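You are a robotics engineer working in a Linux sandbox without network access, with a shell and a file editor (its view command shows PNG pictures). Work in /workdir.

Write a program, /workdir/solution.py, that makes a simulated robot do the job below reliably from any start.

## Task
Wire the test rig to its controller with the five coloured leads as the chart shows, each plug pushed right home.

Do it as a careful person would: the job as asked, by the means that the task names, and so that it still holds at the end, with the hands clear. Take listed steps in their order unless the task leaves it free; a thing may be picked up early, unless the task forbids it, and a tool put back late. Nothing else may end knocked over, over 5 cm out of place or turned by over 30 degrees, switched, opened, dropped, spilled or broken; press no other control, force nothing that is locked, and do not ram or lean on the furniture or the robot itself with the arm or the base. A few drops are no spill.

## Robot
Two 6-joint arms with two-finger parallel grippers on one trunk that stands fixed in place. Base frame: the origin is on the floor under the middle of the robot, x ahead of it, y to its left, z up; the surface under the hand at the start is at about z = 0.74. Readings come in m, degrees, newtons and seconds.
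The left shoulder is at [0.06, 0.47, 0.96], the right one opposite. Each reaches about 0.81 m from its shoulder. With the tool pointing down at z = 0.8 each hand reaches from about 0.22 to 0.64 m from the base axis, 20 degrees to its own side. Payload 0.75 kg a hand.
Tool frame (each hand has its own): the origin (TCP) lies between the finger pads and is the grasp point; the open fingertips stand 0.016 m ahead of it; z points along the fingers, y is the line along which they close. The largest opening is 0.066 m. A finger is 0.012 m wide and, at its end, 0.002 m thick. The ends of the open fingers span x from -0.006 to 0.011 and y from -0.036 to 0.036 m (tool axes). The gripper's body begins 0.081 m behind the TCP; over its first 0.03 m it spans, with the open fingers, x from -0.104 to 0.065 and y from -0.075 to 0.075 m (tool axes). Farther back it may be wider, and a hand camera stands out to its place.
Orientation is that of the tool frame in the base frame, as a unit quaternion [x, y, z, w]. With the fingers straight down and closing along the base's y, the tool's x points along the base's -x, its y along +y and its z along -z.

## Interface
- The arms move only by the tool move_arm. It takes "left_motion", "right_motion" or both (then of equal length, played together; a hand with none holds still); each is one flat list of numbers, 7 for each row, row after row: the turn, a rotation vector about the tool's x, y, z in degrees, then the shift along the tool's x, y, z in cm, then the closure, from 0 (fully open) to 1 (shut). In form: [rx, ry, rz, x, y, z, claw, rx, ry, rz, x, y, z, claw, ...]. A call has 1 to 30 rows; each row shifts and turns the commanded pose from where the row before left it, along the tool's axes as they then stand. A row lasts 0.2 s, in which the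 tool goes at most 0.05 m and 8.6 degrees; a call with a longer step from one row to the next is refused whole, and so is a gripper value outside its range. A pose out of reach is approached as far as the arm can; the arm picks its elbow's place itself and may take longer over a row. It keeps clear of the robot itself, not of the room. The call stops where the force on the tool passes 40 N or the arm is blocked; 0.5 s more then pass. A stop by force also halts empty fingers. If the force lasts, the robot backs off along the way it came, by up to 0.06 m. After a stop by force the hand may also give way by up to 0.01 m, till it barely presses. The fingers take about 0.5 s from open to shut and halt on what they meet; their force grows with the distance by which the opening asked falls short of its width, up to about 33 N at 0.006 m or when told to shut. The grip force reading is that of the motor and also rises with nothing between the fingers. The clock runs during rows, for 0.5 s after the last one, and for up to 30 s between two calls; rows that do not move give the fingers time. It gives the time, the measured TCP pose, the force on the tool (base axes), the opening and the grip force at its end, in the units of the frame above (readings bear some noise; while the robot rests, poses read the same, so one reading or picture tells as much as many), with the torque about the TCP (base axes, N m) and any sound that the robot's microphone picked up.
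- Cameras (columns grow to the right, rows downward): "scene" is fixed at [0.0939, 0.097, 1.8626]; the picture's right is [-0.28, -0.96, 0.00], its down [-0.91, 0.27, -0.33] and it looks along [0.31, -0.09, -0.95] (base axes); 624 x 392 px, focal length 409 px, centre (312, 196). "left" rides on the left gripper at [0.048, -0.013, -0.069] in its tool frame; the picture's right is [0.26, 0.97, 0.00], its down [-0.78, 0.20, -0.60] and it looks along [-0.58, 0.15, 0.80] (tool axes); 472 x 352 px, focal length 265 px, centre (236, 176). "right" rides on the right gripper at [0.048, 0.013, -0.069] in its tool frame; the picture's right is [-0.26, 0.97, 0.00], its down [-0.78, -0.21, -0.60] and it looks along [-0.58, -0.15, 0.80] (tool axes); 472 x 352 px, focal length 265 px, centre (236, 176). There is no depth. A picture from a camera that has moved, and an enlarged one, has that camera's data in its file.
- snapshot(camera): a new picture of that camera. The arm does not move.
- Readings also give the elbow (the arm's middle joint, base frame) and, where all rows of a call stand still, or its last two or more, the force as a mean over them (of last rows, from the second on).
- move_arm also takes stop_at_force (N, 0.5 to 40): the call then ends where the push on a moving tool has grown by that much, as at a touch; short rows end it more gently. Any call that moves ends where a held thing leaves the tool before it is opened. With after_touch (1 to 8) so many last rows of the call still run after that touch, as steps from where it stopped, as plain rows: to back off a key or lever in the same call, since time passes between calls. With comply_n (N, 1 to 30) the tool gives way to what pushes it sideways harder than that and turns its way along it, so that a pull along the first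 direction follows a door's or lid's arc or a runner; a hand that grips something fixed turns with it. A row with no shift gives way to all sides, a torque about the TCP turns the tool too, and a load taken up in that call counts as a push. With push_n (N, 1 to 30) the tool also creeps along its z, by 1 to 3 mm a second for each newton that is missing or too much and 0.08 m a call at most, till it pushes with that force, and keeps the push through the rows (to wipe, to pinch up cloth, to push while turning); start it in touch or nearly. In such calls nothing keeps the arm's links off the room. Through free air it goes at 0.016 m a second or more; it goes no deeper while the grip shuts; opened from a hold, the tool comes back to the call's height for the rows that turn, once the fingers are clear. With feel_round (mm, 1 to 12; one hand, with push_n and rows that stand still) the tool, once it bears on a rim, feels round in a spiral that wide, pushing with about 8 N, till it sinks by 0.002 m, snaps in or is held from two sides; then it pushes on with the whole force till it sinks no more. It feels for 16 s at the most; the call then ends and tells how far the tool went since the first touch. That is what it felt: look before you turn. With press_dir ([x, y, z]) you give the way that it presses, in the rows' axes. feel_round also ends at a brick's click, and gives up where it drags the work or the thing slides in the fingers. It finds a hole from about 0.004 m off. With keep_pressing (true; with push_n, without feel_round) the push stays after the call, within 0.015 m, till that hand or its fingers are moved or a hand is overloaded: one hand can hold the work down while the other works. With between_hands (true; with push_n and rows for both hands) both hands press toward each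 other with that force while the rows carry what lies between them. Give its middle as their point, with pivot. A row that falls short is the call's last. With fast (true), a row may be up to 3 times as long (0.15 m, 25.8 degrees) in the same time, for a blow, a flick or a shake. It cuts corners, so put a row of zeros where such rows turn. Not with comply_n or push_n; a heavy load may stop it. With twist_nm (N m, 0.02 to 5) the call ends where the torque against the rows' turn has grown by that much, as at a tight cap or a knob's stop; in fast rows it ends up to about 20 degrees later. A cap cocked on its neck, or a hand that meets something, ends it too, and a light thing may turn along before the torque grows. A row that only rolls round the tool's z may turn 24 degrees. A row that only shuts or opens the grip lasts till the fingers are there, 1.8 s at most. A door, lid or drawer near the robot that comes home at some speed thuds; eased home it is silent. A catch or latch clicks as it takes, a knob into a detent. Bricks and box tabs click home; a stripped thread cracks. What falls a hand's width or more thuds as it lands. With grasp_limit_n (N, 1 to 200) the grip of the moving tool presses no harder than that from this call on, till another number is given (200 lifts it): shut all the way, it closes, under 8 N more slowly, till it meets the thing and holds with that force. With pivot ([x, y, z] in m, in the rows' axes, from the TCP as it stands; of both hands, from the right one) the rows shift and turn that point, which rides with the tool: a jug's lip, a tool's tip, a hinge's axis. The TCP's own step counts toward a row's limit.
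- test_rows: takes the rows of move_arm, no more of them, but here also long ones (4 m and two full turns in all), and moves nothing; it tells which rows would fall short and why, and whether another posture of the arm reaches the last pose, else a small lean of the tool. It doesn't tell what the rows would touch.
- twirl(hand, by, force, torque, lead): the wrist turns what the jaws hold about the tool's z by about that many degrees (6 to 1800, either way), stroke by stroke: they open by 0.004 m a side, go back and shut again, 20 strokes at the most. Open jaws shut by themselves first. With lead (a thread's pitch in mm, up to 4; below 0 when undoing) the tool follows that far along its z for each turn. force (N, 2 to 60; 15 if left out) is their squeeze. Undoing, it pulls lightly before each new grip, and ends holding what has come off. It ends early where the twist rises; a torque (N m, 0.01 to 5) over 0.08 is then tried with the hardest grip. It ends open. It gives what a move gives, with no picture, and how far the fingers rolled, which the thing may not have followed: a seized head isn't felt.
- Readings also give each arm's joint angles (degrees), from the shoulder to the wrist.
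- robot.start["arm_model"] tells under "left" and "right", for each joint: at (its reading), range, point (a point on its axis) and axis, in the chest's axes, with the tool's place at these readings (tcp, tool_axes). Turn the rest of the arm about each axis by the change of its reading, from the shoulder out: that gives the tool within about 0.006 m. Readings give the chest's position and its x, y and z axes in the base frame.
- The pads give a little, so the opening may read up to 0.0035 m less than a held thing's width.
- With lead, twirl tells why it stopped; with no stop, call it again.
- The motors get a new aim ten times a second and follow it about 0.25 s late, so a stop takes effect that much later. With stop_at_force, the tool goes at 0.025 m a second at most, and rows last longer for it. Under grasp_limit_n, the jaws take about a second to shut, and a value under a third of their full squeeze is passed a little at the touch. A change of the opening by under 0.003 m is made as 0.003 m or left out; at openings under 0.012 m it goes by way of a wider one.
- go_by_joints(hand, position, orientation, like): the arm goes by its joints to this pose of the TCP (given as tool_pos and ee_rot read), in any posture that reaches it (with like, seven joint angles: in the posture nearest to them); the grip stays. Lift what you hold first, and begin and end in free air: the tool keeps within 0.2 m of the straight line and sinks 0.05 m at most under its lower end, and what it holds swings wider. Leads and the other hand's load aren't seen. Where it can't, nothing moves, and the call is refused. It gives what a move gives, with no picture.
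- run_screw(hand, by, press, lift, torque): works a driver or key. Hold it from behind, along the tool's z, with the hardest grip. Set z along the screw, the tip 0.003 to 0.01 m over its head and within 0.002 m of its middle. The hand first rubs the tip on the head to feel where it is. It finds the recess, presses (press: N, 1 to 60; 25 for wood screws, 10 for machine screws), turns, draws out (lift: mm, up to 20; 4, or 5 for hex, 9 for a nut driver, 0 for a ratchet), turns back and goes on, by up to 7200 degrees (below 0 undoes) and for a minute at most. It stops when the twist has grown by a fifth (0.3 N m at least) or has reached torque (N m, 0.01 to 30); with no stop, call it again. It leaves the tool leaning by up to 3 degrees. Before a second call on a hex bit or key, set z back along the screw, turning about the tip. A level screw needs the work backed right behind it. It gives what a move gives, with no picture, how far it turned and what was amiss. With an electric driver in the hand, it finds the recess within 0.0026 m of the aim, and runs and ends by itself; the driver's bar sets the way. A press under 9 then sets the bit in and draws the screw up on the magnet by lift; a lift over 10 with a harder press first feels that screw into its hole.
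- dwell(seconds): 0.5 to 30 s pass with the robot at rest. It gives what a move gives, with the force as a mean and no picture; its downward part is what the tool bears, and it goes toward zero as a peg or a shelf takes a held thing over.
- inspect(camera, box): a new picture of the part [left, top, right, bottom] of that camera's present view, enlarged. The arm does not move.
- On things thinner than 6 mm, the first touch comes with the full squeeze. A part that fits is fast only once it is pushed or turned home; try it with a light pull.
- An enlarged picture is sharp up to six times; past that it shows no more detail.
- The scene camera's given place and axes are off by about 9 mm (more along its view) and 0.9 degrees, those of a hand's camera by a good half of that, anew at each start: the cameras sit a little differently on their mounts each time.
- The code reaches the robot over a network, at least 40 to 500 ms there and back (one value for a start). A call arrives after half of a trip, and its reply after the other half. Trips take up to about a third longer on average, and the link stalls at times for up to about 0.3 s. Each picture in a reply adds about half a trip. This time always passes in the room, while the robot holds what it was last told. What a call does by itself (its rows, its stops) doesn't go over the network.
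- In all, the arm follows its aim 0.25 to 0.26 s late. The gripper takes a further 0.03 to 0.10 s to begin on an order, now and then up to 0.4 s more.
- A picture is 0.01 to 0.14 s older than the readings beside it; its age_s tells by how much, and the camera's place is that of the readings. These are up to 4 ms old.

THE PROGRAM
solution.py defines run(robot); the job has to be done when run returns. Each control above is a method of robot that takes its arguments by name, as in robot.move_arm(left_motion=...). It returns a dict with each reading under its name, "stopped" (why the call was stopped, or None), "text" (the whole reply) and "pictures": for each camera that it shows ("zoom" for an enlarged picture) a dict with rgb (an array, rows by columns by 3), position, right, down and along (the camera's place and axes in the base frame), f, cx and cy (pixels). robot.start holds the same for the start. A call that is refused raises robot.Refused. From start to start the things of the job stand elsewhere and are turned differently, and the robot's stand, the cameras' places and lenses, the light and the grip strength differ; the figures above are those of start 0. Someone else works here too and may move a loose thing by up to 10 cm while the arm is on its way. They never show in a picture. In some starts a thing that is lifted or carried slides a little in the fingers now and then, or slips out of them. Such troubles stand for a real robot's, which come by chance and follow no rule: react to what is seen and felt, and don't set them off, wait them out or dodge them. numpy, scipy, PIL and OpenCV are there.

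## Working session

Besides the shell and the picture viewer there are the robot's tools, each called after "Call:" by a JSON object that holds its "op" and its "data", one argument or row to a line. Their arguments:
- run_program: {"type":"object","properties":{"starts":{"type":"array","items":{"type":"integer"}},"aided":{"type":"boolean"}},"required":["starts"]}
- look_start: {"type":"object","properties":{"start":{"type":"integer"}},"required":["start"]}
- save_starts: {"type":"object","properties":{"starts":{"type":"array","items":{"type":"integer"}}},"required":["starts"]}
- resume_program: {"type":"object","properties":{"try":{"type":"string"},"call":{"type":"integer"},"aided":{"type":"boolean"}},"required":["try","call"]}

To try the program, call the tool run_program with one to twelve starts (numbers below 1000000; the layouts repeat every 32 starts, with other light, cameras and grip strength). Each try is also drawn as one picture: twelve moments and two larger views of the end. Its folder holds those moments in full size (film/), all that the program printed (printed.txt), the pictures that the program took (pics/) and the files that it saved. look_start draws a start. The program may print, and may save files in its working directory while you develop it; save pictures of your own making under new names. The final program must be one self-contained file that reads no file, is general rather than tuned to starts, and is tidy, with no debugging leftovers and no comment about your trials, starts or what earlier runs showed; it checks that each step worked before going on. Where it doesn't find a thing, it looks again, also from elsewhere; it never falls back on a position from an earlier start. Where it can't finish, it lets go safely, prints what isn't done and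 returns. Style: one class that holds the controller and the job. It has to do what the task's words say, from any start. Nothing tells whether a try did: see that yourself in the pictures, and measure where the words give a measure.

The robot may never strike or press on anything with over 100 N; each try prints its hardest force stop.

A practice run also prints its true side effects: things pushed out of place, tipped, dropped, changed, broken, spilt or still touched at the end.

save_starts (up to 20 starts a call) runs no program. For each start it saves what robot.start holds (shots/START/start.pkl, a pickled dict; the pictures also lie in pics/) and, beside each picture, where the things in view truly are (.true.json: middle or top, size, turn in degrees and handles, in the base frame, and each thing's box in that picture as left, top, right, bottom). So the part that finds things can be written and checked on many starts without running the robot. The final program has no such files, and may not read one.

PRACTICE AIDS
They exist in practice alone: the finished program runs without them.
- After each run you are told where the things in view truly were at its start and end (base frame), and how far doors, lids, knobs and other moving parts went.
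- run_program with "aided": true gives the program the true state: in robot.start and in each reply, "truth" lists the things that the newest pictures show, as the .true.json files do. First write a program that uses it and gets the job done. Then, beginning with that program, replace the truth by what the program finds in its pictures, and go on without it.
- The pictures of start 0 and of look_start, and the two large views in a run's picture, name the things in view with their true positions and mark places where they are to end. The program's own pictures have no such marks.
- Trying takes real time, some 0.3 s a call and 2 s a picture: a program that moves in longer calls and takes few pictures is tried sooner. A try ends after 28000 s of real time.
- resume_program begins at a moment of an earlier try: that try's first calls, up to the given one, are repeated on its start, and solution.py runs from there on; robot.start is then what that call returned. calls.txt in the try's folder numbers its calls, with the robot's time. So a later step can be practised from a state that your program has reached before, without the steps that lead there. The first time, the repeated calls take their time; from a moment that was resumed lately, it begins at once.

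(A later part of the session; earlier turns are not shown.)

Call:
{"op": "run_program", "data": {
  "starts": [6022,6023,6024,6025,6026,6027,6028,6029,6030,6031]
}}

```text
start 6022: the program ran to its end; ended at 440 s after 379 calls; force stops 9, the hardest at 40 N; side effects: none; picture: runs/048_start6022/film.png
truly, at the start (base frame, m): red lead middle [0.311, -0.066, 0.743]; red plug middle [0.306, 0.284, 0.748], turned 2.0 degrees; red plug middle [0.315, -0.417, 0.748], turned 2.0 degrees; black lead middle [0.282, -0.011, 0.743]; black plug middle [0.268, 0.315, 0.748], turned 3.0 degrees; black plug middle [0.296, -0.338, 0.748], turned 3.0 degrees; yellow lead middle [0.433, -0.08, 0.744]; yellow plug middle [0.522, 0.225, 0.748], turned 145.0 degrees; yellow plug middle [0.385, -0.4, 0.748], turned -7.0 degrees; green lead middle [0.378, 0.095, 0.743]; green plug middle [0.404, 0.454, 0.748], turned -3.0 degrees; green plug middle [0.354, -0.265, 0.748], turned -3.0 degrees; blue lead middle [0.469, 0.129, 0.743]; blue plug middle [0.506, 0.463, 0.748], turned -5.0 degrees; blue plug middle [0.432, -0.206, 0.748], turned -5.0 degrees
truly, at the end (base frame, m): red lead middle [0.386, 0.19, 0.758]; red plug middle [0.531, 0.41, 0.79], turned -87.0 degrees; red plug middle [0.531, -0.035, 0.79], turned -90.0 degrees; black lead middle [0.403, 0.127, 0.762]; black plug middle [0.531, 0.345, 0.79], turned 176.0 degrees; black plug middle [0.531, -0.095, 0.79], turned -90.0 degrees; yellow lead middle [0.43, 0.013, 0.758]; yellow plug middle [0.529, 0.255, 0.79], turned 91.0 degrees; yellow plug middle [0.529, -0.235, 0.79], turned 91.0 degrees; green lead middle [0.392, -0.042, 0.756]; green plug middle [0.529, 0.18, 0.79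], turned 74.0 degrees; green plug middle [0.529, -0.295, 0.79], turned 83.0 degrees; blue lead middle [0.437, 0.022, 0.766]; blue plug middle [0.529, 0.105, 0.79], turned -90.0 degrees; blue plug middle [0.529, -0.175, 0.79], turned 93.0 degrees

start 6023: the program ran to its end; ended at 648 s after 511 calls; force stops 9, the hardest at 42 N; side effects: none; picture: runs/048_start6023/film.png
truly, at the start (base frame, m): red lead middle [0.437, -0.012, 0.743]; red plug middle [0.376, 0.331, 0.748], turned 2.0 degrees; red plug middle [0.498, -0.357, 0.748], turned 10.0 degrees; black lead middle [0.264, 0.072, 0.743]; black plug middle [0.27, 0.399, 0.748], turned 0.0 degrees; black plug middle [0.257, -0.254, 0.748], turned 0.0 degrees; yellow lead middle [0.466, 0.083, 0.744]; yellow plug middle [0.483, 0.407, 0.748], turned -3.0 degrees; yellow plug middle [0.451, -0.241, 0.748], turned -5.0 degrees; green lead middle [0.445, 0.201, 0.743]; green plug middle [0.406, 0.559, 0.748], turned 8.0 degrees; green plug middle [0.486, -0.157, 0.748], turned 4.0 degrees; blue lead middle [0.405, -0.002, 0.744]; blue plug middle [0.528, 0.309, 0.748], turned 153.0 degrees; blue plug middle [0.327, -0.327, 0.748], turned -8.0 degrees
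truly, at the end (base frame, m): red lead middle [0.4, 0.218, 0.759]; red plug middle [0.531, 0.46, 0.79], turned -89.0 degrees; red plug middle [0.531, 0.015, 0.79], turned -92.0 degrees; black lead middle [0.403, 0.174, 0.764]; black plug middle [0.531, 0.395, 0.79], turned -136.0 degrees; black plug middle [0.531, -0.045, 0.79], turned -90.0 degrees; yellow lead middle [0.425, 0.059, 0.759]; yellow plug middle [0.529, 0.305, 0.79], turned 88.0 degrees; yellow plug middle [0.529, -0.185, 0.79], turned 87.0 degrees; green lead middle [0.407, 0.012, 0.759]; green plug middle [0.529, 0.23, 0.79], turned -88.0 degrees; green plug middle [0.529, -0.245, 0.79], turned 103.0 degrees; blue lead middle [0.368, 0.023, 0.755]; blue plug middle [0.529, 0.155, 0.79], turned 89.0 degrees; blue plug middle [0.529, -0.126, 0.789], turned 118.0 degrees
right hand, green lead: no plug lies where it was seen
right hand, yellow lead: the socket is empty

start 6024: the program ran to its end; ended at 442 s after 356 calls; force stops 9, the hardest at 40 N; side effects: none; picture: runs/048_start6024/film.png
truly, at the start (base frame, m): red lead middle [0.365, -0.055, 0.743]; red plug middle [0.364, 0.295, 0.748], turned 4.0 degrees; red plug middle [0.35, -0.405, 0.748], turned 3.0 degrees; black lead middle [0.265, -0.041, 0.743]; black plug middle [0.266, 0.285, 0.748], turned 1.0 degrees; black plug middle [0.264, -0.368, 0.748], turned 1.0 degrees; yellow lead middle [0.528, -0.056, 0.743]; yellow plug middle [0.512, 0.268, 0.748], turned 4.0 degrees; yellow plug middle [0.544, -0.379, 0.748], turned 7.0 degrees; green lead middle [0.336, 0.05, 0.743]; green plug middle [0.375, 0.406, 0.748], turned -5.0 degrees; green plug middle [0.33, -0.31, 0.748], turned -6.0 degrees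; blue lead middle [0.435, 0.091, 0.743]; blue plug middle [0.461, 0.427, 0.748], turned -3.0 degrees; blue plug middle [0.408, -0.244, 0.748], turned -3.0 degrees
truly, at the end (base frame, m): red lead middle [0.402, 0.167, 0.756]; red plug middle [0.531, 0.41, 0.79], turned -87.0 degrees; red plug middle [0.531, -0.035, 0.79], turned -89.0 degrees; black lead middle [0.402, 0.126, 0.761]; black plug middle [0.531, 0.345, 0.79], turned -98.0 degrees; black plug middle [0.531, -0.095, 0.79], turned -88.0 degrees; yellow lead middle [0.434, 0.008, 0.755]; yellow plug middle [0.529, 0.255, 0.79], turned 89.0 degrees; yellow plug middle [0.529, -0.235, 0.79], turned 4.0 degrees; green lead middle [0.404, -0.033, 0.757]; green plug middle [0.529, 0.18, 0.79], turned -127.0 degrees; green plug middle [0.529, -0.295, 0.79], turned 60.0 degrees; blue lead middle [0.417, 0.026, 0.759]; blue plug middle [0.529, 0.105, 0.791], turned -101.0 degrees; blue plug middle [0.529, -0.175, 0.79], turned 68.0 degrees

start 6025: the program ran to its end; ended at 487 s after 401 calls; force stops 8, the hardest at 40 N; side effects: none; picture: runs/048_start6025/film.png
truly, at the start (base frame, m): red lead middle [0.496, 0.155, 0.743]; red plug middle [0.498, 0.491, 0.748], turned 17.0 degrees; red plug middle [0.526, -0.179, 0.748], turned 7.0 degrees; black lead middle [0.316, -0.023, 0.743]; black plug middle [0.354, 0.301, 0.748], turned -6.0 degrees; black plug middle [0.277, -0.348, 0.748], turned -6.0 degrees; yellow lead middle [0.51, 0.057, 0.744]; yellow plug middle [0.486, 0.374, 0.748], turned 1.0 degrees; yellow plug middle [0.512, -0.262, 0.748], turned 6.0 degrees; green lead middle [0.416, 0.165, 0.743]; green plug middle [0.405, 0.525, 0.748], turned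 3.0 degrees; green plug middle [0.443, -0.194, 0.748], turned 4.0 degrees; blue lead middle [0.452, -0.018, 0.743]; blue plug middle [0.433, 0.318, 0.748], turned 7.0 degrees; blue plug middle [0.473, -0.353, 0.748], turned 6.0 degrees
truly, at the end (base frame, m): red lead middle [0.401, 0.171, 0.758]; red plug middle [0.531, 0.41, 0.79], turned -90.0 degrees; red plug middle [0.531, -0.035, 0.79], turned -89.0 degrees; black lead middle [0.403, 0.121, 0.76]; black plug middle [0.531, 0.345, 0.79], turned -84.0 degrees; black plug middle [0.531, -0.095, 0.79], turned -91.0 degrees; yellow lead middle [0.431, 0.024, 0.759]; yellow plug middle [0.529, 0.255, 0.79], turned -74.0 degrees; yellow plug middle [0.529, -0.235, 0.79], turned 134.0 degrees; green lead middle [0.386, -0.054, 0.759]; green plug middle [0.529, 0.18, 0.79], turned -116.0 degrees; green plug middle [0.529, -0.295, 0.791], turned -27.0 degrees; blue lead middle [0.465, -0.019, 0.76]; blue plug middle [0.529, 0.105, 0.79], turned -95.0 degrees; blue plug middle [0.529, -0.175, 0.79], turned 91.0 degrees

start 6026: the program ran to its end; ended at 487 s after 359 calls; force stops 7, the hardest at 40 N; side effects: none; picture: runs/048_start6026/film.png
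truly, at the start (base frame, m): red lead middle [0.323, -0.067, 0.743]; red plug middle [0.407, 0.267, 0.748], turned 168.0 degrees; red plug middle [0.28, -0.408, 0.748], turned -10.0 degrees; black lead middle [0.278, 0.002, 0.743]; black plug middle [0.3, 0.328, 0.748], turned -3.0 degrees; black plug middle [0.256, -0.323, 0.748], turned -3.0 degrees; yellow lead middle [0.49, 0.028, 0.743]; yellow plug middle [0.488, 0.352, 0.748], turned 2.0 degrees; yellow plug middle [0.494, -0.297, 0.748], turned 2.0 degrees; green lead middle [0.355, 0.024, 0.743]; green plug middle [0.346, 0.383, 0.748], turned 2.0 degrees; green plug middle [0.37, -0.336, 0.748], turned 3.0 degrees; blue lead middle [0.44, 0.106, 0.743]; blue plug middle [0.451, 0.442, 0.748], turned -1.0 degrees; blue plug middle [0.429, -0.231, 0.748], turned -1.0 degrees
truly, at the end (base frame, m): red lead middle [0.387, 0.184, 0.758]; red plug middle [0.531, 0.41, 0.79], turned 44.0 degrees; red plug middle [0.531, -0.035, 0.79], turned -90.0 degrees; black lead middle [0.402, 0.126, 0.764]; black plug middle [0.531, 0.345, 0.79], turned -100.0 degrees; black plug middle [0.531, -0.095, 0.79], turned -88.0 degrees; yellow lead middle [0.452, 0.001, 0.76]; yellow plug middle [0.529, 0.255, 0.79], turned 98.0 degrees; yellow plug middle [0.529, -0.235, 0.79], turned 89.0 degrees; green lead middle [0.386, -0.054, 0.759]; green plug middle [0.529, 0.18, 0.791], turned 180.0 degrees; green plug middle [0.529, -0.295, 0.79], turned 90.0 degrees; blue lead middle [0.411, 0.018, 0.756]; blue plug middle [0.529, 0.105, 0.79], turned -90.0 degrees; blue plug middle [0.529, -0.175, 0.79], turned 48.0 degrees

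start 6027: the program ran to its end; ended at 502 s after 470 calls; force stops 8, the hardest at 40 N; side effects: none; picture: runs/048_start6027/film.png
truly, at the start (base frame, m): red lead middle [0.333, -0.076, 0.743]; red plug middle [0.343, 0.273, 0.748], turned -8.0 degrees; red plug middle [0.332, -0.426, 0.748], turned 2.0 degrees; black lead middle [0.307, 0.028, 0.744]; black plug middle [0.336, 0.351, 0.748], turned 172.0 degrees; black plug middle [0.373, -0.275, 0.748], turned 39.0 degrees; yellow lead middle [0.421, 0.014, 0.743]; yellow plug middle [0.419, 0.338, 0.748], turned 2.0 degrees; yellow plug middle [0.424, -0.31, 0.748], turned 1.0 degrees; green lead middle [0.245, -0.141, 0.743]; green plug middle [0.265, 0.218, 0.748], turned -2.0 degrees; blue lead middle [0.306, -0.072, 0.744]; blue plug middle [0.369, 0.259, 0.748], turned -9.0 degrees
truly, at the end (base frame, m): red lead middle [0.345, 0.114, 0.757]; red plug middle [0.481, 0.36, 0.79], turned -84.0 degrees; red plug middle [0.481, -0.085, 0.79], turned -107.0 degrees; black lead middle [0.355, 0.079, 0.76]; black plug middle [0.481, 0.295, 0.79], turned 95.0 degrees; black plug middle [0.481, -0.145, 0.79], turned 89.0 degrees; yellow lead middle [0.377, -0.04, 0.759]; yellow plug middle [0.479, 0.205, 0.79], turned 91.0 degrees; yellow plug middle [0.479, -0.284, 0.79], turned 87.0 degrees; green lead middle [0.337, -0.106, 0.759]; green plug middle [0.479, 0.13, 0.791], turned 99.0 degrees; green plug middle [0.479, -0.345, 0.79], turned -91.0 degrees; blue lead middle [0.345, -0.052, 0.757]; blue plug middle [0.479, 0.055, 0.79], turned -88.0 degrees; blue plug middle [0.479, -0.225, 0.789], turned 166.0 degrees

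start 6028: the program ran to its end; ended at 716 s after 461 calls; force stops 2, the hardest at 40 N; side effects: none; picture: runs/048_start6028/film.png
truly, at the start (base frame, m): red lead middle [0.437, -0.08, 0.743]; red plug middle [0.445, 0.269, 0.748], turned -1.0 degrees; red plug middle [0.428, -0.428, 0.748], turned -2.0 degrees; black lead middle [0.217, 0.0, 0.743]; black plug middle [0.22, 0.327, 0.748], turned 1.0 degrees; black plug middle [0.215, -0.326, 0.748], turned 1.0 degrees; yellow lead middle [0.422, -0.022, 0.744]; yellow plug middle [0.391, 0.3, 0.748], turned -163.0 degrees; yellow plug middle [0.465, -0.337, 0.748], turned 17.0 degrees; green lead middle [0.309, -0.071, 0.743]; green plug middle [0.279, 0.288, 0.748], turned 6.0 degrees; green plug middle [0.34, -0.43, 0.748], turned 6.0 degrees; blue lead middle [0.405, 0.074, 0.743]; blue plug middle [0.418, 0.41, 0.748], turned -1.0 degrees; blue plug middle [0.391, -0.262, 0.748], turned -1.0 degrees
truly, at the end (base frame, m): red lead middle [0.412, 0.123, 0.76]; red plug middle [0.481, 0.41, 0.79], turned -88.0 degrees; red plug middle [0.481, -0.035, 0.79], turned -90.0 degrees; black lead middle [0.353, 0.125, 0.765]; black plug middle [0.481, 0.345, 0.79], turned -90.0 degrees; black plug middle [0.481, -0.095, 0.79], turned 88.0 degrees; yellow lead middle [0.396, 0.034, 0.759]; yellow plug middle [0.479, 0.255, 0.79], turned 95.0 degrees; yellow plug middle [0.479, -0.235, 0.79], turned -92.0 degrees; green lead middle [0.337, -0.055, 0.758]; green plug middle [0.479, 0.18, 0.79], turned -89.0 degrees; green plug middle [0.479, -0.295, 0.79], turned 32.0 degrees; blue lead middle [0.359, 0.021, 0.755]; blue plug middle [0.479, 0.105, 0.79], turned -92.0 degrees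; blue plug middle [0.479, -0.176, 0.789], turned 142.0 degrees
right hand, red lead: no plug lies where it was seen

start 6029: the program ran to its end; ended at 497 s after 389 calls; force stops 1, the hardest at 40 N; side effects: none; picture: runs/048_start6029/film.png
truly, at the start (base frame, m): red lead middle [0.358, -0.047, 0.743]; red plug middle [0.357, 0.303, 0.748], turned -4.0 degrees; red plug middle [0.37, -0.397, 0.748], turned 3.0 degrees; black lead middle [0.263, -0.091, 0.743]; black plug middle [0.257, 0.235, 0.748], turned 2.0 degrees; black plug middle [0.269, -0.418, 0.748], turned 2.0 degrees; yellow lead middle [0.421, -0.03, 0.743]; yellow plug middle [0.411, 0.294, 0.748], turned 3.0 degrees; yellow plug middle [0.432, -0.354, 0.748], turned 3.0 degrees; green lead middle [0.319, 0.108, 0.743]; green plug middle [0.364, 0.465, 0.748], turned -6.0 degrees; green plug middle [0.276, -0.25, 0.748], turned -5.0 degrees; blue lead middle [0.378, 0.037, 0.743]; blue plug middle [0.394, 0.373, 0.748], turned -2.0 degrees; blue plug middle [0.361, -0.299, 0.748], turned -17.0 degrees
truly, at the end (base frame, m): red lead middle [0.339, 0.177, 0.757]; red plug middle [0.481, 0.41, 0.79], turned -89.0 degrees; red plug middle [0.481, -0.035, 0.79], turned -91.0 degrees; black lead middle [0.353, 0.127, 0.762]; black plug middle [0.481, 0.345, 0.79], turned -77.0 degrees; black plug middle [0.481, -0.095, 0.79], turned 88.0 degrees; yellow lead middle [0.377, 0.01, 0.758]; yellow plug middle [0.479, 0.255, 0.79], turned 93.0 degrees; yellow plug middle [0.479, -0.235, 0.79], turned 88.0 degrees; green lead middle [0.336, -0.054, 0.76]; green plug middle [0.479, 0.18, 0.79], turned -114.0 degrees; green plug middle [0.479, -0.295,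 0.79], turned -24.0 degrees; blue lead middle [0.351, 0.023, 0.76]; blue plug middle [0.479, 0.105, 0.79], turned 172.0 degrees; blue plug middle [0.479, -0.175, 0.79], turned -88.0 degrees

start 6030: the program ran to its end; ended at 586 s after 400 calls; force stops 5, the hardest at 40 N; side effects: none; picture: runs/048_start6030/film.png
truly, at the start (base frame, m): red lead middle [0.442, 0.071, 0.744]; red plug middle [0.415, 0.42, 0.748], turned 4.0 degrees; red plug middle [0.467, -0.279, 0.748], turned 3.0 degrees; black lead middle [0.282, -0.159, 0.743]; black plug middle [0.231, 0.163, 0.748], turned 10.0 degrees; black plug middle [0.334, -0.48, 0.748], turned 10.0 degrees; yellow lead middle [0.442, -0.143, 0.743]; yellow plug middle [0.463, 0.179, 0.748], turned 0.0 degrees; yellow plug middle [0.429, -0.464, 0.748], turned -1.0 degrees; green lead middle [0.31, -0.044, 0.743]; green plug middle [0.327, 0.316, 0.748], turned -2.0 degrees; green plug middle [0.295, -0.403, 0.748], turned 1.0 degrees; blue lead middle [0.402, -0.067, 0.743]; blue plug middle [0.44, 0.267, 0.748], turned -7.0 degrees; blue plug middle [0.365, -0.402, 0.748], turned -5.0 degrees
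truly, at the end (base frame, m): red lead middle [0.407, 0.079, 0.755]; red plug middle [0.481, 0.31, 0.79], turned -84.0 degrees; red plug middle [0.481, -0.135, 0.79], turned 90.0 degrees; black lead middle [0.355, 0.011, 0.762]; black plug middle [0.481, 0.245, 0.79], turned -89.0 degrees; black plug middle [0.481, -0.195, 0.79], turned 94.0 degrees; yellow lead middle [0.377, -0.093, 0.76]; yellow plug middle [0.479, 0.155, 0.79], turned 80.0 degrees; yellow plug middle [0.479, -0.335, 0.791], turned 83.0 degrees; green lead middle [0.349, -0.128, 0.763]; green plug middle [0.479, 0.08, 0.791], turned -95.0 degrees; green plug middle [0.479, -0.395, 0.791], turned -88.0 degrees; blue lead middle [0.345, -0.112, 0.76]; blue plug middle [0.479, 0.005, 0.79], turned -90.0 degrees; blue plug middle [0.479, -0.275, 0.79], turned 95.0 degrees

start 6031: the program ran to its end; ended at 453 s after 403 calls; force stops 2, the hardest at 40 N; side effects: none; picture: runs/048_start6031/film.png
truly, at the start (base frame, m): red lead middle [0.413, 0.099, 0.743]; red plug middle [0.39, 0.449, 0.748], turned 5.0 degrees; red plug middle [0.435, -0.251, 0.748], turned 5.0 degrees; black lead middle [0.239, 0.023, 0.743]; black plug middle [0.231, 0.35, 0.748], turned 3.0 degrees; black plug middle [0.263, -0.301, 0.748], turned 14.0 degrees; yellow lead middle [0.359, -0.112, 0.744]; yellow plug middle [0.4, 0.208, 0.748], turned 5.0 degrees; yellow plug middle [0.327, -0.433, 0.748], turned -5.0 degrees; green lead middle [0.276, -0.015, 0.743]; green plug middle [0.313, 0.342, 0.748], turned -3.0 degrees; green plug middle [0.237, -0.371, 0.748], turned 2.0 degrees; blue lead middle [0.379, -0.005, 0.743]; blue plug middle [0.357, 0.326, 0.748], turned 2.0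 degrees; blue plug middle [0.401, -0.335, 0.748], turned -1.0 degrees
truly, at the end (base frame, m): red lead middle [0.341, 0.133, 0.756]; red plug middle [0.481, 0.36, 0.79], turned -70.0 degrees; red plug middle [0.481, -0.085, 0.79], turned 91.0 degrees; black lead middle [0.354, 0.06, 0.762]; black plug middle [0.481, 0.295, 0.79], turned -89.0 degrees; black plug middle [0.481, -0.145, 0.79], turned -91.0 degrees; yellow lead middle [0.372, -0.041, 0.764]; yellow plug middle [0.479, 0.205, 0.79], turned 91.0 degrees; yellow plug middle [0.479, -0.285, 0.79], turned 91.0 degrees; green lead middle [0.351, -0.07, 0.764]; green plug middle [0.479, 0.13, 0.79], turned 90.0 degrees; green plug middle [0.479, -0.345, 0.79], turned 88.0 degrees; blue lead middle [0.34, -0.057, 0.761]; blue plug middle [0.479, 0.055, 0.79], turned -90.0 degrees; blue plug middle [0.479, -0.225, 0.79], turned 77.0 degrees
```

```bash
cd /workdir && cmp solution.py final_c.py && echo same && grep -n "open(\|pickle\|truth\|note(" solution.py | head; for d in runs/04[678]_*; do [ -s $d/printed.txt ] && echo $d: $(tr '\n' ';' < $d/printed.txt); done
```

```text
same
runs/046_start6011: right hand, yellow lead: a pose is out of reach;right hand, yellow lead: no plug lies where it was seen;right hand, blue lead: the socket is empty;
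runs/047_start6017: right hand, green lead: no plug lies where it was seen;
runs/048_start6023: right hand, green lead: no plug lies where it was seen;right hand, yellow lead: the socket is empty;
runs/048_start6028: right hand, red lead: no plug lies where it was seen;
```

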